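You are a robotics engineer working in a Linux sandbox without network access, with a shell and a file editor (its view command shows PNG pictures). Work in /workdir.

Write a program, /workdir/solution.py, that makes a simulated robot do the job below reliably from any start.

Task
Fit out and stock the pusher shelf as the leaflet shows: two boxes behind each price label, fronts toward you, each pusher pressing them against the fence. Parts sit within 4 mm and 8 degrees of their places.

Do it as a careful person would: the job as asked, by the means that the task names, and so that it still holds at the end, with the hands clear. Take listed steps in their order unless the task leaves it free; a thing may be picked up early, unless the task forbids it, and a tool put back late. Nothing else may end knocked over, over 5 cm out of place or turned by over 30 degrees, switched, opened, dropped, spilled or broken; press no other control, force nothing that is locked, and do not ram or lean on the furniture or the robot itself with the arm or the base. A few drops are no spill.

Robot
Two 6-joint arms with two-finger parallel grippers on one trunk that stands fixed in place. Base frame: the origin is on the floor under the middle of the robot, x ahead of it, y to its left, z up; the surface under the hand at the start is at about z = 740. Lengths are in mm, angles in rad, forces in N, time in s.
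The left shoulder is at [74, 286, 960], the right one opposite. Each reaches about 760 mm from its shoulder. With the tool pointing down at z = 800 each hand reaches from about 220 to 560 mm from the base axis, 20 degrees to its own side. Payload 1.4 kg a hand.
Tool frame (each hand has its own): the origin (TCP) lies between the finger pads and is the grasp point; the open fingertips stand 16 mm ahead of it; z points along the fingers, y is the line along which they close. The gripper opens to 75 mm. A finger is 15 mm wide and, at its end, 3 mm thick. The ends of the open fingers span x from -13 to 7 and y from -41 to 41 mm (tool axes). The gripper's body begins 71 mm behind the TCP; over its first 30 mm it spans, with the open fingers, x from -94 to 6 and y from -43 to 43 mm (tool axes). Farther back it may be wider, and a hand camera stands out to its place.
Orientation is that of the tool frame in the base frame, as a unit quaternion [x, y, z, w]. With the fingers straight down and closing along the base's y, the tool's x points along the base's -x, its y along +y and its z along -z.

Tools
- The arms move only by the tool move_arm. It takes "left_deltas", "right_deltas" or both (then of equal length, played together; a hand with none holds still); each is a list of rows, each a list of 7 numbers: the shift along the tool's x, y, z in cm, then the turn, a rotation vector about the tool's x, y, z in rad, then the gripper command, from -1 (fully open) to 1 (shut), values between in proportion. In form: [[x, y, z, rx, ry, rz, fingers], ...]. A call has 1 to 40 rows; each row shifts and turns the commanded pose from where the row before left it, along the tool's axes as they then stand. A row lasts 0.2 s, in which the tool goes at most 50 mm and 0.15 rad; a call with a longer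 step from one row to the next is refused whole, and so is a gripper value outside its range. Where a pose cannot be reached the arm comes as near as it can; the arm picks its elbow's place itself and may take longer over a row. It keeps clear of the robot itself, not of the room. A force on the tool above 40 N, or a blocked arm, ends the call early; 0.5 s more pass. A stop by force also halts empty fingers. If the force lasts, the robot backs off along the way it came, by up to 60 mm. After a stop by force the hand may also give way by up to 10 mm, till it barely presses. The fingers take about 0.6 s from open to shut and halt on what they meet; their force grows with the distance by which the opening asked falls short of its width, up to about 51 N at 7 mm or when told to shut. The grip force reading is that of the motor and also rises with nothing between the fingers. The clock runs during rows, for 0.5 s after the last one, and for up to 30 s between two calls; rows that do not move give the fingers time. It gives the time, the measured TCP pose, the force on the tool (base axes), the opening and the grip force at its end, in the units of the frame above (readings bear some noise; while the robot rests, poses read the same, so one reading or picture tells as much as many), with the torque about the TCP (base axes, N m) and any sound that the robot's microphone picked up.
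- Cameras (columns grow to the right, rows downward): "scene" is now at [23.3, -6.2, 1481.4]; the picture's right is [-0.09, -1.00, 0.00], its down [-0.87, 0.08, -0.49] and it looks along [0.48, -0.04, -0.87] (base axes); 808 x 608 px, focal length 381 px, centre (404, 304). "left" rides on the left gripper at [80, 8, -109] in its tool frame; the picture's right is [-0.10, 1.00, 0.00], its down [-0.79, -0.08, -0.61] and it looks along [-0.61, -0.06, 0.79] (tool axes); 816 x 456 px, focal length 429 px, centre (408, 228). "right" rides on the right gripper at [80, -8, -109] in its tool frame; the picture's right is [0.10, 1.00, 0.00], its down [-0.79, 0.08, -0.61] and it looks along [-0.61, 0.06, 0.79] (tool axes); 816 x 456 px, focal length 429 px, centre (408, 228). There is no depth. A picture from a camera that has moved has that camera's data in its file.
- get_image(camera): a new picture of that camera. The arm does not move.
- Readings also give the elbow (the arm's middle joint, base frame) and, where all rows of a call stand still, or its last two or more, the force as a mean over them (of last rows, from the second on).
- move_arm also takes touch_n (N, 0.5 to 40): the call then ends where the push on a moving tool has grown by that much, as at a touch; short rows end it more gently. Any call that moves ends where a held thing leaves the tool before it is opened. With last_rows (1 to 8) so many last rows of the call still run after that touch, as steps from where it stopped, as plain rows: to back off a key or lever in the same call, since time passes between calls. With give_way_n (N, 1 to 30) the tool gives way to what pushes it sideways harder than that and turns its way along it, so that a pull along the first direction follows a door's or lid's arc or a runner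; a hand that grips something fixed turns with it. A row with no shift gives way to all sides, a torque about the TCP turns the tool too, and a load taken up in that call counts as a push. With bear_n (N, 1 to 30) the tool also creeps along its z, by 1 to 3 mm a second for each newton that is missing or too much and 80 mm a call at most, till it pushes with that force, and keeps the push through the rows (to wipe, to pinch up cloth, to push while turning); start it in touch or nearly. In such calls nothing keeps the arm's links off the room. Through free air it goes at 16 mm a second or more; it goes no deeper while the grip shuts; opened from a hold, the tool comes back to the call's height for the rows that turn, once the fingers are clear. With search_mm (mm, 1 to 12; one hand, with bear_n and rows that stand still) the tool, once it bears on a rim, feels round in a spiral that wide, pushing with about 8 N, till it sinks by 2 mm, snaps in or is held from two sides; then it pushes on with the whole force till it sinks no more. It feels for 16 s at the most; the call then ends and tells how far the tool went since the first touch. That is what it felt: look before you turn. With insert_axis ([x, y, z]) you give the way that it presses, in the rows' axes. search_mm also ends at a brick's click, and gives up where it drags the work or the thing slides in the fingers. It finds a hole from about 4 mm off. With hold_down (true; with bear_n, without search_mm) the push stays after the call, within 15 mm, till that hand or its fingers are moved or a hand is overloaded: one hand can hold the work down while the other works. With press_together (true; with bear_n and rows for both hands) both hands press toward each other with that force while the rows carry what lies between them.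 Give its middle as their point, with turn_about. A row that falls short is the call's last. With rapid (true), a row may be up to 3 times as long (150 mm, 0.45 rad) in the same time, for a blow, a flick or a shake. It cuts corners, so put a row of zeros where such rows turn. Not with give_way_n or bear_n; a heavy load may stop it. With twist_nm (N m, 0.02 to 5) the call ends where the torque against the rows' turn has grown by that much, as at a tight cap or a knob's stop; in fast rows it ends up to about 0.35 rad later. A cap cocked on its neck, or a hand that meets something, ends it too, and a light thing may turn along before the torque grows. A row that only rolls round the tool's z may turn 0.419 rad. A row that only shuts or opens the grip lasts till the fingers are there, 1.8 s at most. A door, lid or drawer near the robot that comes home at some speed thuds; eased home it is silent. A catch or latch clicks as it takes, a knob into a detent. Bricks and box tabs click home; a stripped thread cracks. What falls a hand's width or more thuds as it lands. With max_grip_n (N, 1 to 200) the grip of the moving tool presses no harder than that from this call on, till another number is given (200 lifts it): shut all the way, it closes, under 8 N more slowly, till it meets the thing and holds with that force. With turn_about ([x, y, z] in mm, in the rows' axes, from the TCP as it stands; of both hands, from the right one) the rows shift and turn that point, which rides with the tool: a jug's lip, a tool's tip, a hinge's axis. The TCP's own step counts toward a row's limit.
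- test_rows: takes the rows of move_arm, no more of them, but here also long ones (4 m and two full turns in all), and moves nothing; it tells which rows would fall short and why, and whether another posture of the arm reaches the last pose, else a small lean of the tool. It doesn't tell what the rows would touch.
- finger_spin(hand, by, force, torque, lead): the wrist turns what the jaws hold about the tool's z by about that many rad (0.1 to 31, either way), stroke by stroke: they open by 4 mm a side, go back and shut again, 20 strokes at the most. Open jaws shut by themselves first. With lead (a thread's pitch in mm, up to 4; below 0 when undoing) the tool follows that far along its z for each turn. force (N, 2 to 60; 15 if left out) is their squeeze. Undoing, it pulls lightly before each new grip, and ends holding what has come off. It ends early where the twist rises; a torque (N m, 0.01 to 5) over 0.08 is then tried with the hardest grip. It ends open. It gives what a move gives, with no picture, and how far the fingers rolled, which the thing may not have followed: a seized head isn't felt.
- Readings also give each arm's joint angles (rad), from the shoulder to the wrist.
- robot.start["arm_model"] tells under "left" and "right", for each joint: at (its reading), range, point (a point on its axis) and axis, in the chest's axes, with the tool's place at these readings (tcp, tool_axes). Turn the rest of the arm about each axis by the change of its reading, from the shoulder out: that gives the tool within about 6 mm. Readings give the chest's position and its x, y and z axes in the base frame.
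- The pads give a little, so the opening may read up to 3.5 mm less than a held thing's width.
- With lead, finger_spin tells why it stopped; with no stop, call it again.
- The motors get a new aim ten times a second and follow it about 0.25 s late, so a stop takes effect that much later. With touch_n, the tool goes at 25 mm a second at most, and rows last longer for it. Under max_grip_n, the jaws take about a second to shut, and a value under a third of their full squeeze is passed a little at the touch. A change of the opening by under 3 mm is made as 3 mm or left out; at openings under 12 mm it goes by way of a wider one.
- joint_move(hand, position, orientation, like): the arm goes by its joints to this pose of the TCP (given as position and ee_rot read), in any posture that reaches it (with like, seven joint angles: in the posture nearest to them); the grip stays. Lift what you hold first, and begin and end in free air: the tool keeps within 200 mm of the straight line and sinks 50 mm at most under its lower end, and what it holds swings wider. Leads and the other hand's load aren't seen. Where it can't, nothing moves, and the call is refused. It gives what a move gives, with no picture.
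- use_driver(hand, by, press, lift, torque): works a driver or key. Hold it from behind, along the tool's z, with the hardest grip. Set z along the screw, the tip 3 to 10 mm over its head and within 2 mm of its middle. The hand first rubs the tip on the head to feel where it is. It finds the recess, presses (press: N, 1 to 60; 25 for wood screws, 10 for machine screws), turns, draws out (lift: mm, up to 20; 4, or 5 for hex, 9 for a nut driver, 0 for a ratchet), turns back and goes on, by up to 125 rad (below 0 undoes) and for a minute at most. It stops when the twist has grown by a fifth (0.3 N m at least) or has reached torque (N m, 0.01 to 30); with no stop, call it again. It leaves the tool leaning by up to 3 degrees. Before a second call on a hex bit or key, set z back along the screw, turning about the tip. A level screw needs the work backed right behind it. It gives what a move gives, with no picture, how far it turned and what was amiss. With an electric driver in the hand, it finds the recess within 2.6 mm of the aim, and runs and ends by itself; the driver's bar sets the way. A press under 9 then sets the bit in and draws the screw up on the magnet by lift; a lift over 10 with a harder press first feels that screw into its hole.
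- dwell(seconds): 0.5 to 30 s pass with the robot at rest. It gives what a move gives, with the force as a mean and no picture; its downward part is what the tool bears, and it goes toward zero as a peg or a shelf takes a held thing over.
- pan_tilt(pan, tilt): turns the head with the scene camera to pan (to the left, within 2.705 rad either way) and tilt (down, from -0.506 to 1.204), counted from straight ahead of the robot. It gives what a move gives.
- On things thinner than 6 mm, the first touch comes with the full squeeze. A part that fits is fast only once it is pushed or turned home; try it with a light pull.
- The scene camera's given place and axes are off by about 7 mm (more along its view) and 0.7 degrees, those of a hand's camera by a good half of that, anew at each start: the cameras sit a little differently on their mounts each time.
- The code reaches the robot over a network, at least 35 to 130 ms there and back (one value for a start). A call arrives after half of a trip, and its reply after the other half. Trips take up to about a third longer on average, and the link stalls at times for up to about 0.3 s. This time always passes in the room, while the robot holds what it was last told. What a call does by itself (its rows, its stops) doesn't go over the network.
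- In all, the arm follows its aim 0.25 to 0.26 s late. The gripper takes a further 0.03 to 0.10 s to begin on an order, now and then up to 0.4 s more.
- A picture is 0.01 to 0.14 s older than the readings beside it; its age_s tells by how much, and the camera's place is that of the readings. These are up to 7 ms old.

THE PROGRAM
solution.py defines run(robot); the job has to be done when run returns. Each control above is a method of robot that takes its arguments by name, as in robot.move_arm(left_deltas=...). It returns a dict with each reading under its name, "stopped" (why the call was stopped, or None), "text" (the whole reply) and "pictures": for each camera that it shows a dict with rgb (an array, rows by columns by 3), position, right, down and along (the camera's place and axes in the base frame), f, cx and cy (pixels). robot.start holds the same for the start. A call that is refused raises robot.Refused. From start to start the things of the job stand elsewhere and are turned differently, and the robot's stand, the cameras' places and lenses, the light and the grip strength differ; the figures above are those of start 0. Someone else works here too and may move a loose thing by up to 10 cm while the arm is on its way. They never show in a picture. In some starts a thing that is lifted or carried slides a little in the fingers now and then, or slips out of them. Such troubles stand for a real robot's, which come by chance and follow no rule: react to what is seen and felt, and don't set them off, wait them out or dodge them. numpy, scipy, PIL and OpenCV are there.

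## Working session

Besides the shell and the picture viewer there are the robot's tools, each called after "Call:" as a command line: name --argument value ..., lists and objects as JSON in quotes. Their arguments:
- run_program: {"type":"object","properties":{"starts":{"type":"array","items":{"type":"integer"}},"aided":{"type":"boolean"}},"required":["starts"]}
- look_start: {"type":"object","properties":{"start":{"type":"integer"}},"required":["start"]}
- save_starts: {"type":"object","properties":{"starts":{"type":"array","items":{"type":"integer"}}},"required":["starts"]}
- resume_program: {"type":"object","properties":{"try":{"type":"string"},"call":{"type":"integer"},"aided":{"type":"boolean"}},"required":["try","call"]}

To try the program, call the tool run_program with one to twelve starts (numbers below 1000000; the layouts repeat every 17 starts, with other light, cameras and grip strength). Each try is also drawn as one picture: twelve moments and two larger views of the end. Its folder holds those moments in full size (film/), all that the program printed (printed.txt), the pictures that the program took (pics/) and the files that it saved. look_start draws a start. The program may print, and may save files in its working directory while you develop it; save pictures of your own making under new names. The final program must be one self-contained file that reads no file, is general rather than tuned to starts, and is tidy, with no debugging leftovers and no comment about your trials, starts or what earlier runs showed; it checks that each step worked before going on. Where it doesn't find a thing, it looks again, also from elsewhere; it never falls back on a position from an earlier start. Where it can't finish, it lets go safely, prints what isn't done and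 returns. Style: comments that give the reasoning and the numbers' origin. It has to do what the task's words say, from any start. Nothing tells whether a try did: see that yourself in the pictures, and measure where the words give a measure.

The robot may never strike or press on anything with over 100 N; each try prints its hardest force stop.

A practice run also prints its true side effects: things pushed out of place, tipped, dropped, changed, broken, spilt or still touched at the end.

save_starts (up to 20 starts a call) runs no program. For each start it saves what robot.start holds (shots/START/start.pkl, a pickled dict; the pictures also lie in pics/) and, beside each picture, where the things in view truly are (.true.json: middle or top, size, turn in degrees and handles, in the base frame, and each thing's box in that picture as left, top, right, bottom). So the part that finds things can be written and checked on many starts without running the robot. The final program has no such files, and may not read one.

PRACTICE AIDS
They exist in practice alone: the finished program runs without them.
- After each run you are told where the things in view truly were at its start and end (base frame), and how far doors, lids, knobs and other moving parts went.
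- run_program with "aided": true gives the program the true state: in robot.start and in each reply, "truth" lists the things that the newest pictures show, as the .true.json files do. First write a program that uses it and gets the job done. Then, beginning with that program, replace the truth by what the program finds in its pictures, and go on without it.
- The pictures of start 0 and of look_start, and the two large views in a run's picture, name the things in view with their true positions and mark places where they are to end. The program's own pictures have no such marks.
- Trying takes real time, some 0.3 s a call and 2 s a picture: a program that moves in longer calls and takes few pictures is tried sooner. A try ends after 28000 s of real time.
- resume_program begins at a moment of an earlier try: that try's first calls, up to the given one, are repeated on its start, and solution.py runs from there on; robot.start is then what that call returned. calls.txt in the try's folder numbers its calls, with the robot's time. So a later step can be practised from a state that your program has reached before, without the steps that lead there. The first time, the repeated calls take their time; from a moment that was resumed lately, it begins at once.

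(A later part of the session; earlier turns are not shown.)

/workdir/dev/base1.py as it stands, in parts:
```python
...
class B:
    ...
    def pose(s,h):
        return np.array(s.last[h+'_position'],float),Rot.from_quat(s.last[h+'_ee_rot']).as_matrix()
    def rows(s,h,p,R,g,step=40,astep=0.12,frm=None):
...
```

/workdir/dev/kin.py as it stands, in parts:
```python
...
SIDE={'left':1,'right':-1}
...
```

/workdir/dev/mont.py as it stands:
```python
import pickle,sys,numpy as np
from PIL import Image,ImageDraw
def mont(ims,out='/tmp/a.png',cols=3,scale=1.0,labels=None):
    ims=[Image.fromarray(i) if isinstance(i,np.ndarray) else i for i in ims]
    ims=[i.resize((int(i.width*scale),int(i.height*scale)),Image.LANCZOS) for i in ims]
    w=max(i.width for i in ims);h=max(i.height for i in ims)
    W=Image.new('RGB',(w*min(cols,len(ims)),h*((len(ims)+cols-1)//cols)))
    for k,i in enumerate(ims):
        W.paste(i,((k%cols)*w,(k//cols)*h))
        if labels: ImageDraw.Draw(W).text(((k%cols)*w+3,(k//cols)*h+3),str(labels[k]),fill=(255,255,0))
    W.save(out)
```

View /tmp/a.png

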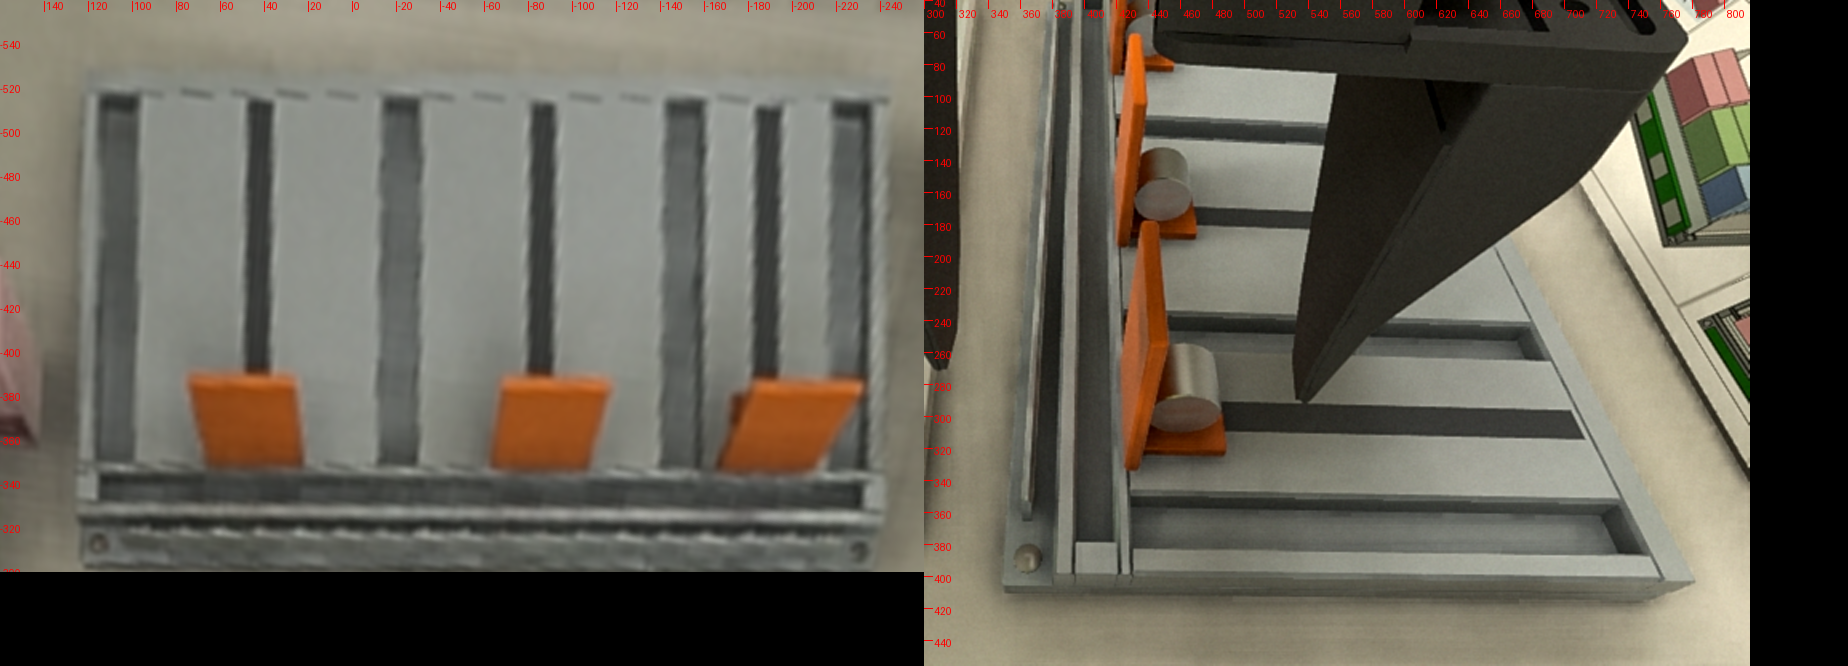

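```bash
cd /workdir; cat > dev/vis0.py <<'E'
import numpy as np, cv2, itertools
from scipy.spatial import ConvexHull
from kin import *
def pose(p=(0,0,0),R=np.eye(3)):
    T=np.eye(4); T[:3,:3]=R; T[:3,3]=p; return T
def inv(T): return pose(-T[:3,:3].T@T[:3,3],T[:3,:3].T)
def put(T,X): return X@T[:3,:3].T+T[:3,3]
def twist(v): return pose(v[:3],Rot.from_rotvec(v[3:]).as_matrix())
def block(x0,x1,y0,y1,z0,z1): return np.array(list(itertools.product((x0,x1),(y0,y1),(z0,z1))),float)
def prism(outline,axis,a,b): return np.array([np.insert(np.array(p,float),axis,c) for p in outline for c in (a,b)])
class Shape:
    def __init__(s,solids):
        planes,first,edges,tints,n=[],[],[],[],0
        for pts,tint in solids:
            eq=ConvexHull(pts).equations
            eq=eq[np.unique(eq.round(4)+0.0,axis=0,return_index=True)[1]]
            on=(np.abs(pts@eq[:,:3].T+eq[:,3])<1e-3).astype(int)
            i,j=np.nonzero(np.triu(on@on.T>=2,1))
            edges+=list(zip(i+n,j+n)); first.append(len(planes)); planes+=list(eq); tints+=[tint]*len(eq); n+=len(pts)
        s.points=np.vstack([p for p,_ in solids]); s.planes=np.array(planes); s.first=np.array(first); s.edges=np.array(edges); s.tints=np.array(tints)
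        s.owner=np.searchsorted(s.first,np.arange(len(planes)),'right')-1
        s.mid=(s.points.min(0)+s.points.max(0))/2; s.radius=np.linalg.norm(s.points-s.mid,axis=1).max()
    def hit(s,o,d):
        t=np.full(len(d),np.inf); face=np.zeros(len(d),int)
        c=s.mid-o; near=np.nonzero(c@c-(d@c)**2/(d*d).sum(1)<s.radius**2)[0]
        if len(near):
            den=d[near]@s.planes[:,:3].T; den[den==0]=1e-12
            k=-(s.planes[:,:3]@o+s.planes[:,3])/den
            kin=np.where(den<0,k,-np.inf)
            enter=np.maximum.reduceat(kin,s.first,1); leave=np.minimum.reduceat(np.where(den>0,k,np.inf),s.first,1)
            enter[(enter>leave)|(enter<0)]=np.inf
            b=enter.argmin(1); t[near]=enter.min(1)
            face[near]=np.where(s.owner==b[:,None],kin,-np.inf).argmax(1)
        return t,face
class View:
    def __init__(s,P):
        s.rgb=P['rgb']; s.img=cv2.GaussianBlur(P['rgb'].astype(np.float32),(0,0),0.6); s.f=P['f']; s.c=np.array([P['cx'],P['cy']])-0.5
        u,_,v=np.linalg.svd(np.array([P['right'],P['down'],P['along']]).T); s.T=pose(P['position'],u@v); s.T0=s.T.copy()
        s.h,s.w=s.rgb.shape[:2]; s.mask=np.zeros((s.h,s.w),bool)
    def px(s,X,T=None):
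        C=put(inv(s.T if T is None else T),X); return s.c+s.f*C[...,:2]/np.maximum(C[...,2:],1)
    def rays(s,uv): return np.c_[(uv-s.c)/s.f,np.ones(len(uv))]@s.T[:3,:3].T
    def cast(s,uv,bodies):
        d=s.rays(uv); t=np.full(len(d),np.inf); n=np.zeros((len(d),3)); tint=np.full(len(d),-1)
        for shape,T in bodies:
            tb,face=shape.hit(put(inv(T),s.T[:3,3]),d@T[:3,:3]); m=tb<t
            t[m]=tb[m]; n[m]=shape.planes[face[m],:3]@T[:3,:3].T; tint[m]=shape.tints[face[m]]
        return t,n,tint
    def edges(s,shape,T,bodies,gap=7):
        A,B=(put(inv(s.T)@T,shape.points[shape.edges[:,k]]) for k in (0,1))
        cnt=np.clip(np.linalg.norm(A-B,axis=1)*s.f/np.maximum((A[:,2]+B[:,2])/2,80)/gap,0,200).astype(int)
        e=np.repeat(np.arange(len(cnt)),cnt); a=(np.arange(len(e))-np.repeat(np.cumsum(cnt)-cnt,cnt)+0.5)/cnt[e]
        d=(B-A)[e]; C=A[e]+d*a[:,None]; z=np.maximum(C[:,2:],1); uv=s.c+s.f*C[:,:2]/z
        tan=d[:,:2]-C[:,:2]/z*d[:,2:]; L=np.linalg.norm(tan,axis=1)
        nrm=np.c_[-tan[:,1],tan[:,0]]/(L[:,None]+1e-9)
        ok=(C[:,2]>30)&(uv>4).all(1)&(uv<[s.w-5,s.h-5]).all(1)&(L*s.f/z[:,0]>5)
        ok[ok]=~s.mask[uv[ok,1].astype(int),uv[ok,0].astype(int)]
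        e,a,C,uv,nrm=e[ok],a[ok],C[ok],uv[ok],nrm[ok]
        (t1,n1,c1),(t2,n2,c2)=(s.cast(uv+k*nrm,bodies) for k in (-.05,.05))
        t1,t2=np.minimum(t1,1e5),np.minimum(t2,1e5)
        ok=(np.abs(np.minimum(t1,t2)-C[:,2])<0.6+C[:,2]*0.002)&((c1!=c2)|((n1*n2).sum(1)<0.95)|(np.abs(t1-t2)>4))
        _,u=np.unique(np.c_[uv[ok]/2,nrm[ok]**2*2].round(),axis=0,return_index=True); ok=np.nonzero(ok)[0][np.sort(u)]
        return e[ok],a[ok],uv[ok],nrm[ok]
    def peaks(s,uv,nrm,reach):
        k=np.arange(-reach-1.5,reach+1.6,0.5); tan=np.c_[nrm[:,1],-nrm[:,0]]; prof=0
        for a in (-3,-1.5,0,1.5,3):
            m=(uv[:,None]+k[:,None]*nrm[:,None]+a*tan[:,None]).astype(np.float32)
            prof=prof+cv2.remap(s.img,m[...,0],m[...,1],cv2.INTER_CUBIC,borderMode=cv2.BORDER_REPLICATE)/5
        g=np.sqrt(((prof[:,2:]-prof[:,:-2])**2).mean(2)); a,b,c=g[:,:-2],g[:,1:-1],g[:,2:]
        top=(b>a)&(b>=c)&(b>1.5)
        off=k[2:-2]+0.25*(a-c)/np.minimum(a-2*b+c,-1e-6)*top
        return off,np.where(top,b/(b+5),0)
    def field(s,blur=2):
        g=np.sqrt(s.img); gx,gy=cv2.Sobel(g,cv2.CV_32F,1,0)/8,cv2.Sobel(g,cv2.CV_32F,0,1)/8
        J=np.dstack([(gx*gx).mean(2),(gy*gy).mean(2),(gx*gy).mean(2)]); m=J[...,0]+J[...,1]
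        F=np.dstack([J[...,0]-J[...,1],2*J[...,2]])/(m+0.2**2)[...,None]; F[s.mask]=0
        return cv2.GaussianBlur(F,(0,0),blur)
def pts(shape_points,edges,e,a):
    A,B=shape_points[edges[e,0]],shape_points[edges[e,1]]; return A+(B-A)*a[:,None]
def choose(off,st,r,sig):
    w=st*np.exp(-0.5*((off-r[:,None])/sig)**2); j=w.argmax(1); i=np.arange(len(j)); return off[i,j],w[i,j]
def coarse(v,shape,T,bodies,reach=60,turns=np.arange(-6,6.1,1.5),top=6):
    F=np.pad(v.field(2.5),((200,200),(200,200),(0,0))); T0=v.T.copy(); out=[]
    e,a,uv,n=v.edges(shape,T,bodies,12); X=put(T,pts(shape.points,shape.edges,e,a)); w=np.c_[n[:,0]**2-n[:,1]**2,2*n[:,0]*n[:,1]]
    sh=np.arange(-reach,reach+1,3)
    for t in turns:
        T1=T0@twist(np.r_[0,0,0,0,0,t*D]); p=v.px(X,T1).round().astype(int).clip(-100,[v.w+100,v.h+100])+200
        S=sum(F[y-reach:y+reach+1:3,x-reach:x+reach+1:3]@k for (x,y),k in zip(p,w)).astype(np.float32)
        for j,i in zip(*np.nonzero(S==cv2.dilate(S,np.ones((3,3))))):
            out.append((S[j,i],t,sh[i],sh[j]))
    res=[]
    for sc,t,dx,dy in sorted(out,reverse=True)[:top]:
        T1=T0@twist(np.r_[0,0,0,0,0,t*D]); z=np.median(put(inv(T1),X)[:,2])
        res.append(T1@twist(np.r_[-dx*z/v.f*.3,-dy*z/v.f*.3,0,dy/v.f*.65,-dx/v.f*.65,0]))
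    return res
def refine(v,shape,T,bodies,sigs=(5,3,2,1.2,0.8)):
    for sig in sigs:
        e,a,uv,n=v.edges(shape,T,bodies); X=put(T,pts(shape.points,shape.edges,e,a)); off,st=v.peaks(uv,n,int(2*sig+2))
        st6=np.r_[1,1,1,.003,.003,.003]*.01
        J=np.stack([((v.px(X,v.T@twist(np.eye(6)[k]*st6[k]))-uv)*n).sum(1)/st6[k] for k in range(6)],1); x=np.zeros(6)
        for it in range(5):
            o,w=choose(off,st,J@x,sig); x=np.linalg.solve((J.T*w)@J/sig**2+np.diag(1/np.r_[5,5,5,.03,.03,.03]**2),(J.T*w)@o/sig**2)
        v.T=v.T@twist(x)
    return w.sum(),w.mean(),np.sqrt((w*(o-J@x)**2).sum()/w.sum())
def overlay(v,bodies,k=2,box=None,show=None):
    im=cv2.resize(v.rgb,None,fx=k,fy=k,interpolation=cv2.INTER_CUBIC)
    for shape,T in (show or bodies):
        e,a,uv,n=v.edges(shape,T,bodies,4)
        for p in uv: cv2.circle(im,tuple((((p+.5)*k-.5)*8).astype(int)),6,(255,0,255),-1,cv2.LINE_AA,3)
    if box: im=im[box[1]*k:box[3]*k,box[0]*k:box[2]*k]
    return im
E
cat > dev/ba1.py <<'E'
from vis0 import *
from mont import *
PAR=dict(hw=181,xf=-52,zp=6,rx=-43,rt=1.5,rl=160,rz=20,w0=-33,s0=-26,s1=-12,sl=171,zd=15,zw=15,p0=-8,p1=158,ph=9,zk=6,zs=6,xb=168,th=6,t0=-8,t1=158,
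  u0=-10,u1=-5,uh=22,uz0=16,uz1=83,b1=20,bh=15,bz=20)
def shelf(g):
    G=type('G',(),g); S=[]
    S.append((block(G.xf,G.w0,-G.hw,G.hw,0,G.zp),0))
    S.append((block(G.rx-G.rt,G.rx+G.rt,-G.rl,G.rl,G.zp,G.rz),0))
    S.append((block(G.w0,G.s0,-G.hw,G.hw,0,G.zw),0))
    S.append((block(G.s0,G.s1,-G.sl,G.sl,0,G.zs),0))
    S+=[(block(G.s0,G.s1,a,b,0,G.zw),0) for a,b in((-G.hw,-G.sl),(G.sl,G.hw))]
    S.append((block(G.s1,G.p0,-G.hw,G.hw,0,G.zd),0))
    S.append((block(G.p1,G.xb,-G.hw,G.hw,0,G.zd),0))
    ys=[-G.hw]+[c+s*G.ph for c in(-163,-89,37,163) for s in(-1,1)]+[G.hw]
    for i in range(9): S.append((block(G.p0,G.p1,ys[i],ys[i+1],0,G.zk if i%2 else G.zd),0))
    for c in(-126,-26,100):
        S.append((block(G.t0,G.t1,c-G.th,c+G.th,G.zd-1,G.zd+.05),1))
        S.append((block(G.u0,G.u1,c-G.uh,c+G.uh,G.uz0,G.uz1),2))
        S.append((block(G.u1,G.b1,c-G.bh,c+G.bh,G.uz0,G.bz),2))
    return S
L=pickle.load(open('../runs/004_start13/log.pkl','rb'))[1:]
V=[View(l['pic']) for l in L]
for h in SIDE:
    m=np.max([l['pic']['rgb'].max(2) for l in L if l['cam']==h],0); m=cv2.dilate((cv2.medianBlur(m,5)<105).astype(np.uint8),np.ones((9,9)))>0
    m[:165]=False
    for v,l in zip(V,L):
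        if l['cam']==h: v.mask=m
TS=pose([356,-50,740])
use=[0,1,2,3,4,5,6,7,8,9,10,11,12,13,14,15,19,20,21,22,23,24,25,26,27,28]
if __name__=='__main__':
    sh=Shape(shelf(PAR)); bodies=[(sh,TS)]; res={}
    for i in use:
        v=V[i]; best=[]
        for T in coarse(v,sh,TS,bodies):
            v.T=T; best.append((refine(v,sh,TS,bodies),v.T))
        sc,v.T=max(best,key=lambda b:b[0][0]); res[i]=v.T
        print(i,L[i]['cam'],np.array(sc),v.T[:3,3]-v.T0[:3,3],Rot.from_matrix(v.T[:3,:3]@v.T0[:3,:3].T).as_rotvec()/D)
    pickle.dump(res,open('/tmp/res.pkl','wb'))
    mont([overlay(V[i],bodies,1)[::-1,::-1].copy() for i in (0,2,4,11,21,23)],cols=2)
E
cd dev; time python3 ba1.py
```

```text
0 right [490.5    0.45   0.51] [-10.97   1.26 -11.  ] [ 1.79 -2.66  4.51]
1 right [582.88   0.39   0.58] [ -8.54  -2.26 -10.2 ] [ 1.53 -2.45  4.83]
2 right [600.39   0.43   0.56] [ -9.44  -0.46 -10.66] [ 2.13 -3.31  4.2 ]
3 right [494.51   0.38   0.56] [ -3.63  -2.59 -11.38] [ 0.32 -3.22  4.76]
4 right [519.35   0.41   0.59] [-2.33  2.79 -2.99] [ 0.77 -2.66  4.55]
5 right [507.17   0.47   0.51] [ 1.94 -1.31  3.73] [-0.77 -5.05  4.34]
6 right [470.79   0.49   0.47] [-0.69 -2.89  2.16] [-0.73 -5.37  3.78]
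7 right [372.09   0.42   0.51] [-4.65  5.36 -2.32] [ 0.64 -2.82  4.1 ]
8 right [399.17   0.45   0.55] [ 0.73  4.59 -2.97] [ 0.34 -2.21  4.67]
9 right [370.27   0.56   0.46] [-6.05 -0.06 -8.51] [ 0.53 -2.85  4.56]
10 right [273.9    0.56   0.45] [-11.16   0.66  -8.95] [ 0.32 -3.41  4.38]
11 right [627.93   0.37   0.61] [-12.45   2.1   -9.21] [ 1.58 -2.36  4.23]
12 right [500.66   0.4    0.59] [ -9.53   3.17 -13.16] [ 0.47 -3.6   4.12]
13 right [306.91   0.42   0.6 ] [-3.93 -1.27 -9.02] [ 1.86 -1.6   4.98]
14 right [337.46   0.5    0.46] [-1.86  4.42 -7.85] [ 0.14 -4.16  4.53]
15 right [276.33   0.45   0.5 ] [ -0.45  -5.18 -11.99] [ 0.92 -2.48  4.8 ]
19 right [292.16   0.46   0.53] [-10.59   2.67  -0.04] [-1.05 -5.52  3.32]
20 left [557.94   0.44   0.54] [-8.2  -5.19 -9.57] [ 0.6  -1.42  1.45]
21 left [542.11   0.48   0.45] [ -5.73   3.38 -11.79] [-1.26 -1.62  1.07]
22 left [630.28   0.5    0.49] [ -3.36  -3.27 -11.2 ] [-0.45 -0.9   1.24]
23 left [469.6    0.41   0.61] [-6.3   0.15 -3.86] [ 0.52 -1.19  1.2 ]
24 left [447.99   0.45   0.54] [-4.21  3.34 -0.66] [ 0.53 -0.9   1.05]
25 left [425.59   0.5    0.54] [-2.4   0.82 -6.28] [ 0.2  -0.99  1.19]
26 left [460.83   0.45   0.54] [-3.86  1.36 -4.62] [ 0.47 -1.03  1.31]
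27 left [585.58   0.45   0.55] [ -4.77  -5.27 -10.55] [ 0.15 -0.59  1.48]
28 left [280.11   0.46   0.47] [-6.49 -4.93 -7.92] [ 0.5  -1.6   1.34]
real	0m38.934s
user	1m11.765s
sys	0m0.821s
```

View /tmp/a.png

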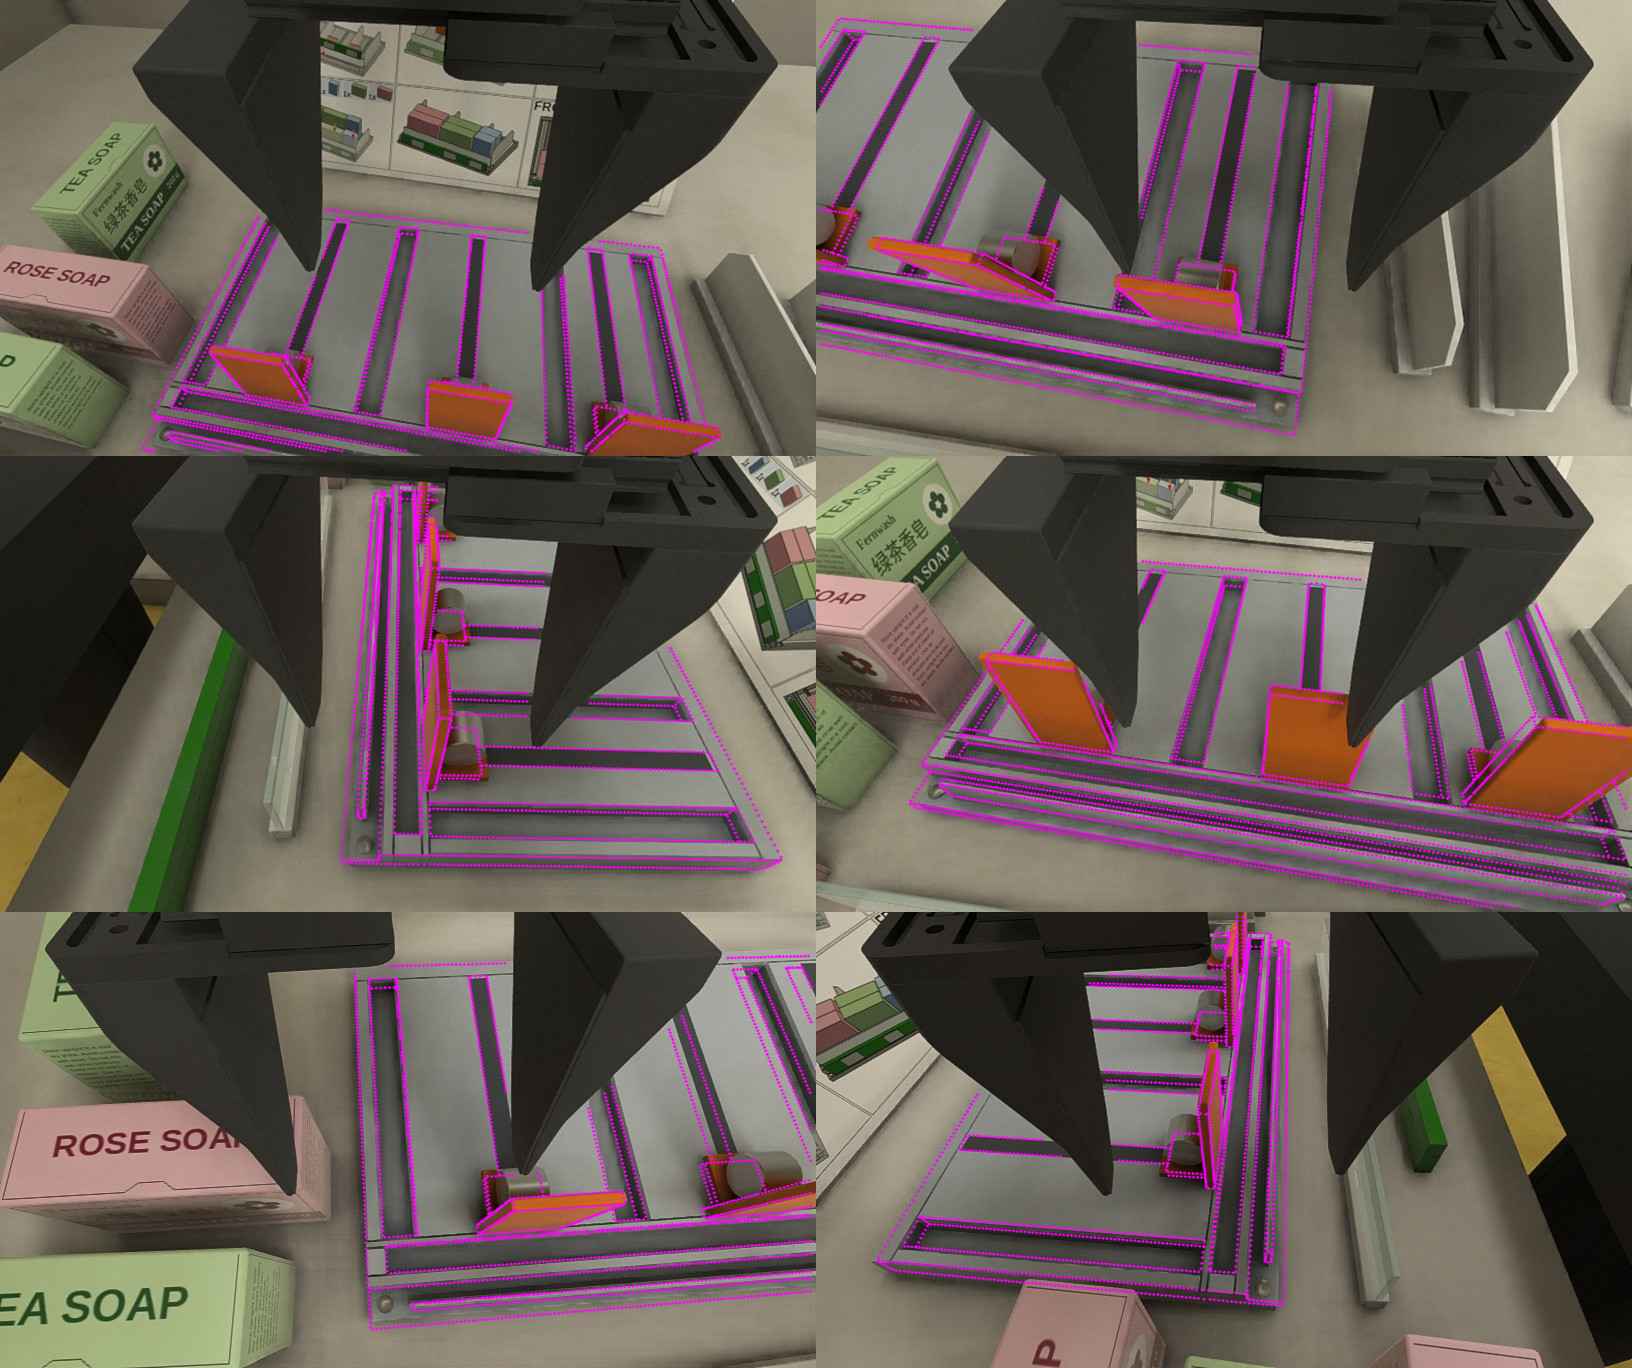

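```bash
cd /workdir/dev; export OMP_NUM_THREADS=1 OPENBLAS_NUM_THREADS=1; cat > ba.py <<'E'
from vis0 import *
def bundle(V,make,par,free,TSs,sigs,others=lambda i:[],camsig=np.r_[5,5,5,.03,.03,.03],psig=2.,verbose=True):
    """V views; TSs[i] pose of body in view i"""
    par=dict(par); n=len(free)
    for sig in sigs:
        sh=Shape(make(par)); dP=[(np.vstack([p for p,_ in make({**par,k:par[k]+.01})])-sh.points)/.01 for k in free]; data=[]
        for i,(v,T) in enumerate(zip(V,TSs)):
            e,a,uv,nr=v.edges(sh,T,[(sh,T)]+others(i),5)
            if len(e)==0: data.append(None); continue
            X0=pts(sh.points,sh.edges,e,a); X=put(T,X0); off,st=v.peaks(uv,nr,int(2*sig+2))
            s6=np.r_[1,1,1,.003,.003,.003]*.01
            Jc=np.stack([((v.px(X,v.T@twist(np.eye(6)[k]*s6[k]))-uv)*nr).sum(1)/s6[k] for k in range(6)],1)
            Jp=np.stack([((v.px(put(T,X0+.01*pts(d,sh.edges,e,a)))-uv)*nr).sum(1)/.01 for d in dP],1)
            data.append((off,st,np.c_[Jp,Jc],np.r_[:n,n+6*i:n+6*i+6]))
        x=np.zeros(n+6*len(V))
        for it in range(6):
            H=np.diag(1/np.r_[[psig]*n,np.tile(camsig,len(V))]**2); b=np.zeros(len(x)); ws=[];rs=[]
            for d in data:
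                if d is None: continue
                off,st,J,ix=d; o,w=choose(off,st,J@x[ix],sig); H[np.ix_(ix,ix)]+=(J.T*w)@J/sig**2/5; b[ix]+=(J.T*w)@o/sig**2/5; ws.append(w); rs.append(o-J@x[ix])
            x=np.linalg.solve(H,b)
        for k,d in zip(free,x): par[k]+=d
        for i,v in enumerate(V): v.T=v.T@twist(x[n+6*i:n+6*i+6])
        w,r=np.concatenate(ws),np.concatenate(rs)
        if verbose: print(sig,w.mean().round(3),np.sqrt((w*r*r).sum()/w.sum()).round(3))
    sd=np.sqrt(np.diag(np.linalg.inv(H)))
    print(', '.join(f'{k}={par[k]:.2f}({s:.2f})' for k,s in zip(free,sd)))
    return par
E
cat > ba2.py <<'E'
from ba1 import *
from ba import *
res=pickle.load(open('/tmp/res.pkl','rb'))
for i in use: V[i].T=res[i]
PAR.update(cr=12,cx=7,cz=32,ch=10,xf=-50,xb=166,b1=22,bh=17)
def shelf2(g):
    G=type('G',(),g); S=shelf(g); a=np.arange(8)*np.pi/4+np.pi/8
    for c in(-126,-26,100): S.append((prism(np.c_[G.cx+G.cr*np.cos(a),G.cz+G.cr*np.sin(a)],1,c-G.ch,c+G.ch),3))
    return S
if __name__=='__main__':
    free=[k for k in PAR if k not in('u0','zd','t0')]
    par=bundle([V[i] for i in use],shelf2,PAR,free,[TS]*len(use),[3,2.5,2,1.5,1.2,1,.8,.7,.7])
    pickle.dump((par,{i:V[i].T for i in use}),open('/tmp/res2.pkl','wb'))
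    sh=Shape(shelf2(par)); bodies=[(sh,TS)]
    def Z(i,b): return overlay(V[i],bodies,4,(816-b[2],456-b[3],816-b[0],456-b[1]))[::-1,::-1].copy()
    mont([Z(4,(310,290,510,430)),Z(3,(330,310,530,450)),Z(8,(40,230,240,370)),Z(4,(616,290,816,430))],cols=2)
    for i in use: v=V[i]; print(i,v.T[:3,3]-v.T0[:3,3],Rot.from_matrix(v.T[:3,:3]@v.T0[:3,:3].T).as_rotvec()/D)
E
time python3 ba2.py
```

```text
3 0.723 0.869
2.5 0.733 0.578
2 0.728 0.504
1.5 0.721 0.43
1.2 0.696 0.39
1 0.691 0.354
0.8 0.657 0.32
0.7 0.656 0.292
0.7 0.642 0.299
hw=178.87(0.04), xf=-47.15(0.05), zp=-0.24(0.10), rx=-40.77(0.07), rt=-0.30(0.06), rl=159.33(0.19), rz=19.78(0.10), w0=-31.01(0.04), s0=-26.53(0.19), s1=-9.24(0.06), sl=170.69(0.29), zw=14.77(0.09), p0=-9.43(0.06), p1=156.81(0.11), ph=9.44(0.02), zk=1.79(0.06), zs=14.65(0.11), xb=166.60(0.09), th=5.87(0.02), t1=156.91(0.15), u1=-5.31(0.04), uh=21.44(0.03), uz0=16.03(0.10), uz1=86.60(0.08), b1=23.71(0.08), bh=15.87(0.07), bz=19.78(0.11), cr=12.15(0.05), cx=7.85(0.06), cz=32.45(0.08), ch=9.99(0.07)
0 [-7.72  1.52 -9.19] [ 1.79 -2.05  4.43]
1 [-7.64 -0.38 -8.99] [ 1.11 -2.68  4.63]
2 [ -8.05  -1.19 -12.65] [ 2.51 -3.11  4.21]
3 [-5.76 -0.3  -6.36] [-0.41 -3.2   4.28]
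4 [-3.38  3.31 -6.65] [ 1.14 -2.95  4.31]
5 [ 0.46  0.7  -0.57] [-0.46 -5.46  4.15]
6 [-0.48 -0.81 -1.61] [-0.4  -5.46  3.89]
7 [-3.83  4.34 -7.39] [ 1.36 -2.78  4.33]
8 [-3.24  4.15 -5.83] [ 0.79 -2.95  4.58]
9 [ -5.5   -0.26 -10.16] [ 0.78 -2.62  4.66]
10 [-7.91 -1.12 -9.93] [ 0.86 -2.61  4.67]
11 [-7.73  0.68 -9.43] [ 1.86 -1.91  4.4 ]
12 [-6.22  1.95 -7.46] [ 0.48 -2.5   4.36]
13 [ -7.4    1.41 -10.91] [ 1.34 -2.22  4.63]
14 [-2.06  1.66 -2.  ] [-0.37 -4.29  4.44]
15 [  1.44  -5.98 -12.02] [ 1.09 -2.1   5.02]
19 [-1.43 -0.18 -0.64] [-0.62 -4.91  4.18]
20 [ -3.1   -3.83 -11.51] [ 0.07 -1.02  1.36]
21 [ -4.22  -4.07 -12.76] [ 0.34 -1.41  1.07]
22 [ -4.17  -4.02 -10.84] [-0.33 -0.88  1.32]
23 [ -6.87  -0.94 -11.  ] [-0.2  -1.49  1.29]
24 [-6.32 -0.99 -8.32] [-0.01 -1.46  1.29]
25 [ -5.52   0.7  -10.2 ] [-0.29 -1.5   1.27]
26 [-6.07  0.81 -9.19] [-0.02 -1.48  1.44]
27 [ -4.15  -4.04 -12.63] [-0.13 -0.66  1.27]
28 [ -3.28  -3.68 -11.1 ] [-0.05 -1.2   1.17]
real	0m19.457s
user	0m17.071s
sys	0m2.364s
```

View /tmp/a.png

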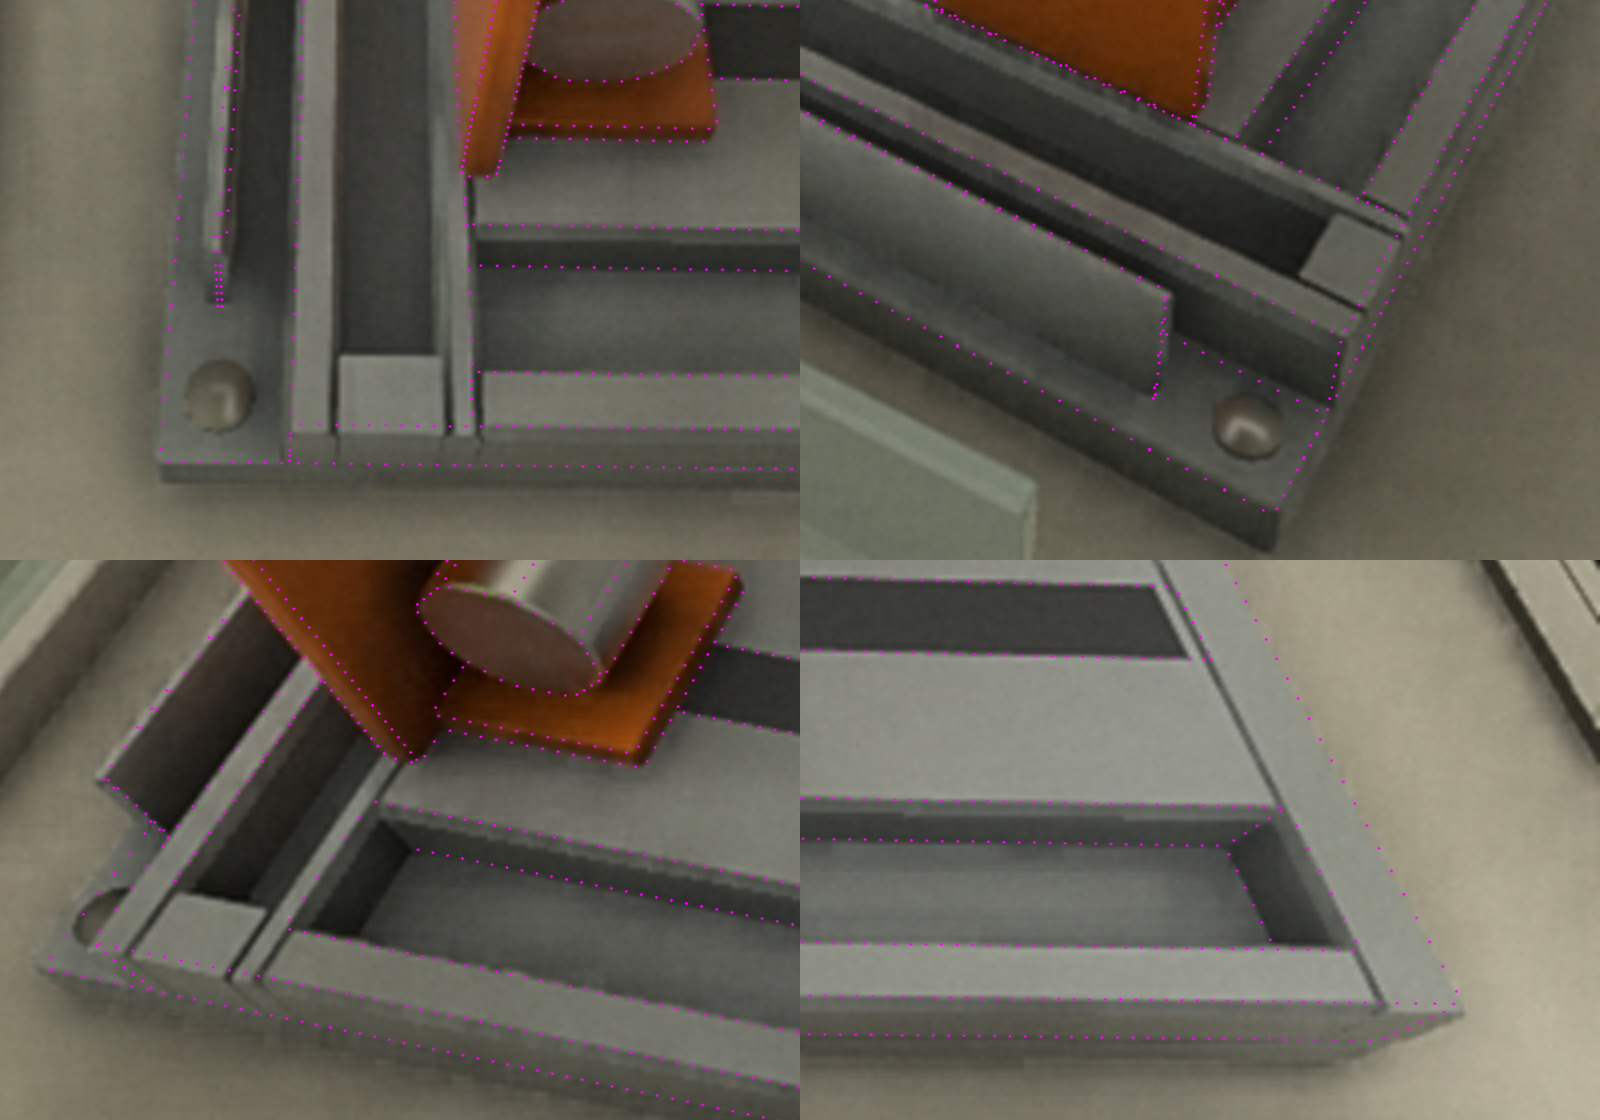

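```bash
cd /workdir/dev; export OMP_NUM_THREADS=1 OPENBLAS_NUM_THREADS=1; cat > ba3.py <<'E'
from ba1 import *
from ba import *
par0,res=pickle.load(open('/tmp/res2.pkl','rb'))
for i in use: V[i].T=pose([0,0,5])@res[i]
PAR=dict(hw=179.5,xf=-48,zp=6,rx=-41,rt=1.5,rl=159.5,rz=25,rc=1,rcz=1.5,w0=-32.5,s0=-25,s1=-13,sl=171,zd=20,p0=-9,p1=156,ph=8.6,zk=6.5,zs=6,xb=166,th=6,t0=-7,t1=154,
  u0=-10,u1=-5.3,uh=21.6,uz0=21,uz1=91.6,b1=23.7,bh=16,bz=24.8,cr=12.1,cx=7.85,cz=37.4,ch=10,c=1,cv=1.3)
def shelf3(g):
    G=type('G',(),g); S=[]
    def wall(a,b,z0,z1,c,cv): return [(a,z0),(b,z0),(b,z1-cv),(b-c,z1),(a+c,z1),(a,z1-cv)]
    S.append((block(G.xf,G.xb,-G.hw,G.hw,0,G.zp),0))
    S.append((prism(wall(G.rx-G.rt,G.rx+G.rt,G.zp,G.rz,G.rc,G.rcz),1,-G.rl,G.rl),0))
    S.append((prism(wall(G.w0,G.s0,G.zp,G.zd,G.c,G.cv),1,-G.hw,G.hw),0))
    S.append((prism(wall(G.s1,G.p0,G.zp,G.zd,G.c,G.cv),1,-G.hw,G.hw),0))
    S.append((prism(wall(G.p1,G.xb,G.zp,G.zd,G.c,G.cv),1,-G.hw,G.hw),0))
    S+=[(block(G.s0,G.s1,a,b,G.zp,G.zd),0) for a,b in((-G.hw,-G.sl),(G.sl,G.hw))]
    ys=[-G.hw]+[c+s*G.ph for c in(-163,-89,37,163) for s in(-1,1)]+[G.hw]
    for i in range(0,9,2): S.append((prism(wall(ys[i],ys[i+1],G.zp,G.zd,G.c,G.cv),0,G.p0,G.p1),0))
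    a=np.arange(8)*np.pi/4+np.pi/8
    for c in(-126,-26,100):
        S.append((block(G.t0,G.t1,c-G.th,c+G.th,G.zd-1,G.zd+.05),1))
        S.append((block(G.u0,G.u1,c-G.uh,c+G.uh,G.uz0,G.uz1),2))
        S.append((block(G.u1,G.b1,c-G.bh,c+G.bh,G.uz0,G.bz),2))
        S.append((prism(np.c_[G.cx+G.cr*np.cos(a),G.cz+G.cr*np.sin(a)],1,c-G.ch,c+G.ch),3))
    return S
if __name__=='__main__':
    free=[k for k in PAR if k not in('u0','t0','zk','zs','c','cv','rc','rcz')]
    par=bundle([V[i] for i in use],shelf3,PAR,free,[TS]*len(use),[1.2,1,.8,.7,.6,.6,.5,.5],psig=.3)
    pickle.dump((par,{i:V[i].T for i in use}),open('/tmp/res3.pkl','wb'))
    sh=Shape(shelf3(par)); bodies=[(sh,TS)]
    def Z(i,b): return overlay(V[i],bodies,6,(816-b[2],456-b[3],816-b[0],456-b[1]))[::-1,::-1].copy()
    mont([Z(4,(335,325,465,420)),Z(3,(370,345,500,440)),Z(23,(380,310,510,405)),Z(2,(370,310,500,405))],cols=2)
E
time python3 ba3.py
```

```text
1.2 0.668 0.476
1 0.649 0.437
0.8 0.619 0.394
0.7 0.598 0.366
0.6 0.572 0.333
0.6 0.572 0.333
0.5 0.539 0.29
0.5 0.54 0.288
hw=179.90(0.02), xf=-48.21(0.03), zp=8.89(0.06), rx=-41.16(0.03), rt=1.71(0.01), rl=159.83(0.09), rz=25.73(0.07), w0=-32.13(0.03), s0=-25.57(0.03), s1=-12.83(0.03), sl=170.63(0.07), zd=20.81(0.06), p0=-8.26(0.03), p1=155.76(0.05), ph=8.44(0.01), xb=167.49(0.06), th=5.87(0.02), t1=153.68(0.09), u1=-5.27(0.03), uh=21.35(0.03), uz0=21.94(0.09), uz1=92.66(0.07), b1=23.69(0.06), bh=15.85(0.05), bz=25.72(0.09), cr=12.14(0.04), cx=7.84(0.04), cz=38.42(0.08), ch=10.01(0.05)
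real	0m14.296s
user	0m12.282s
sys	0m2.012s
```

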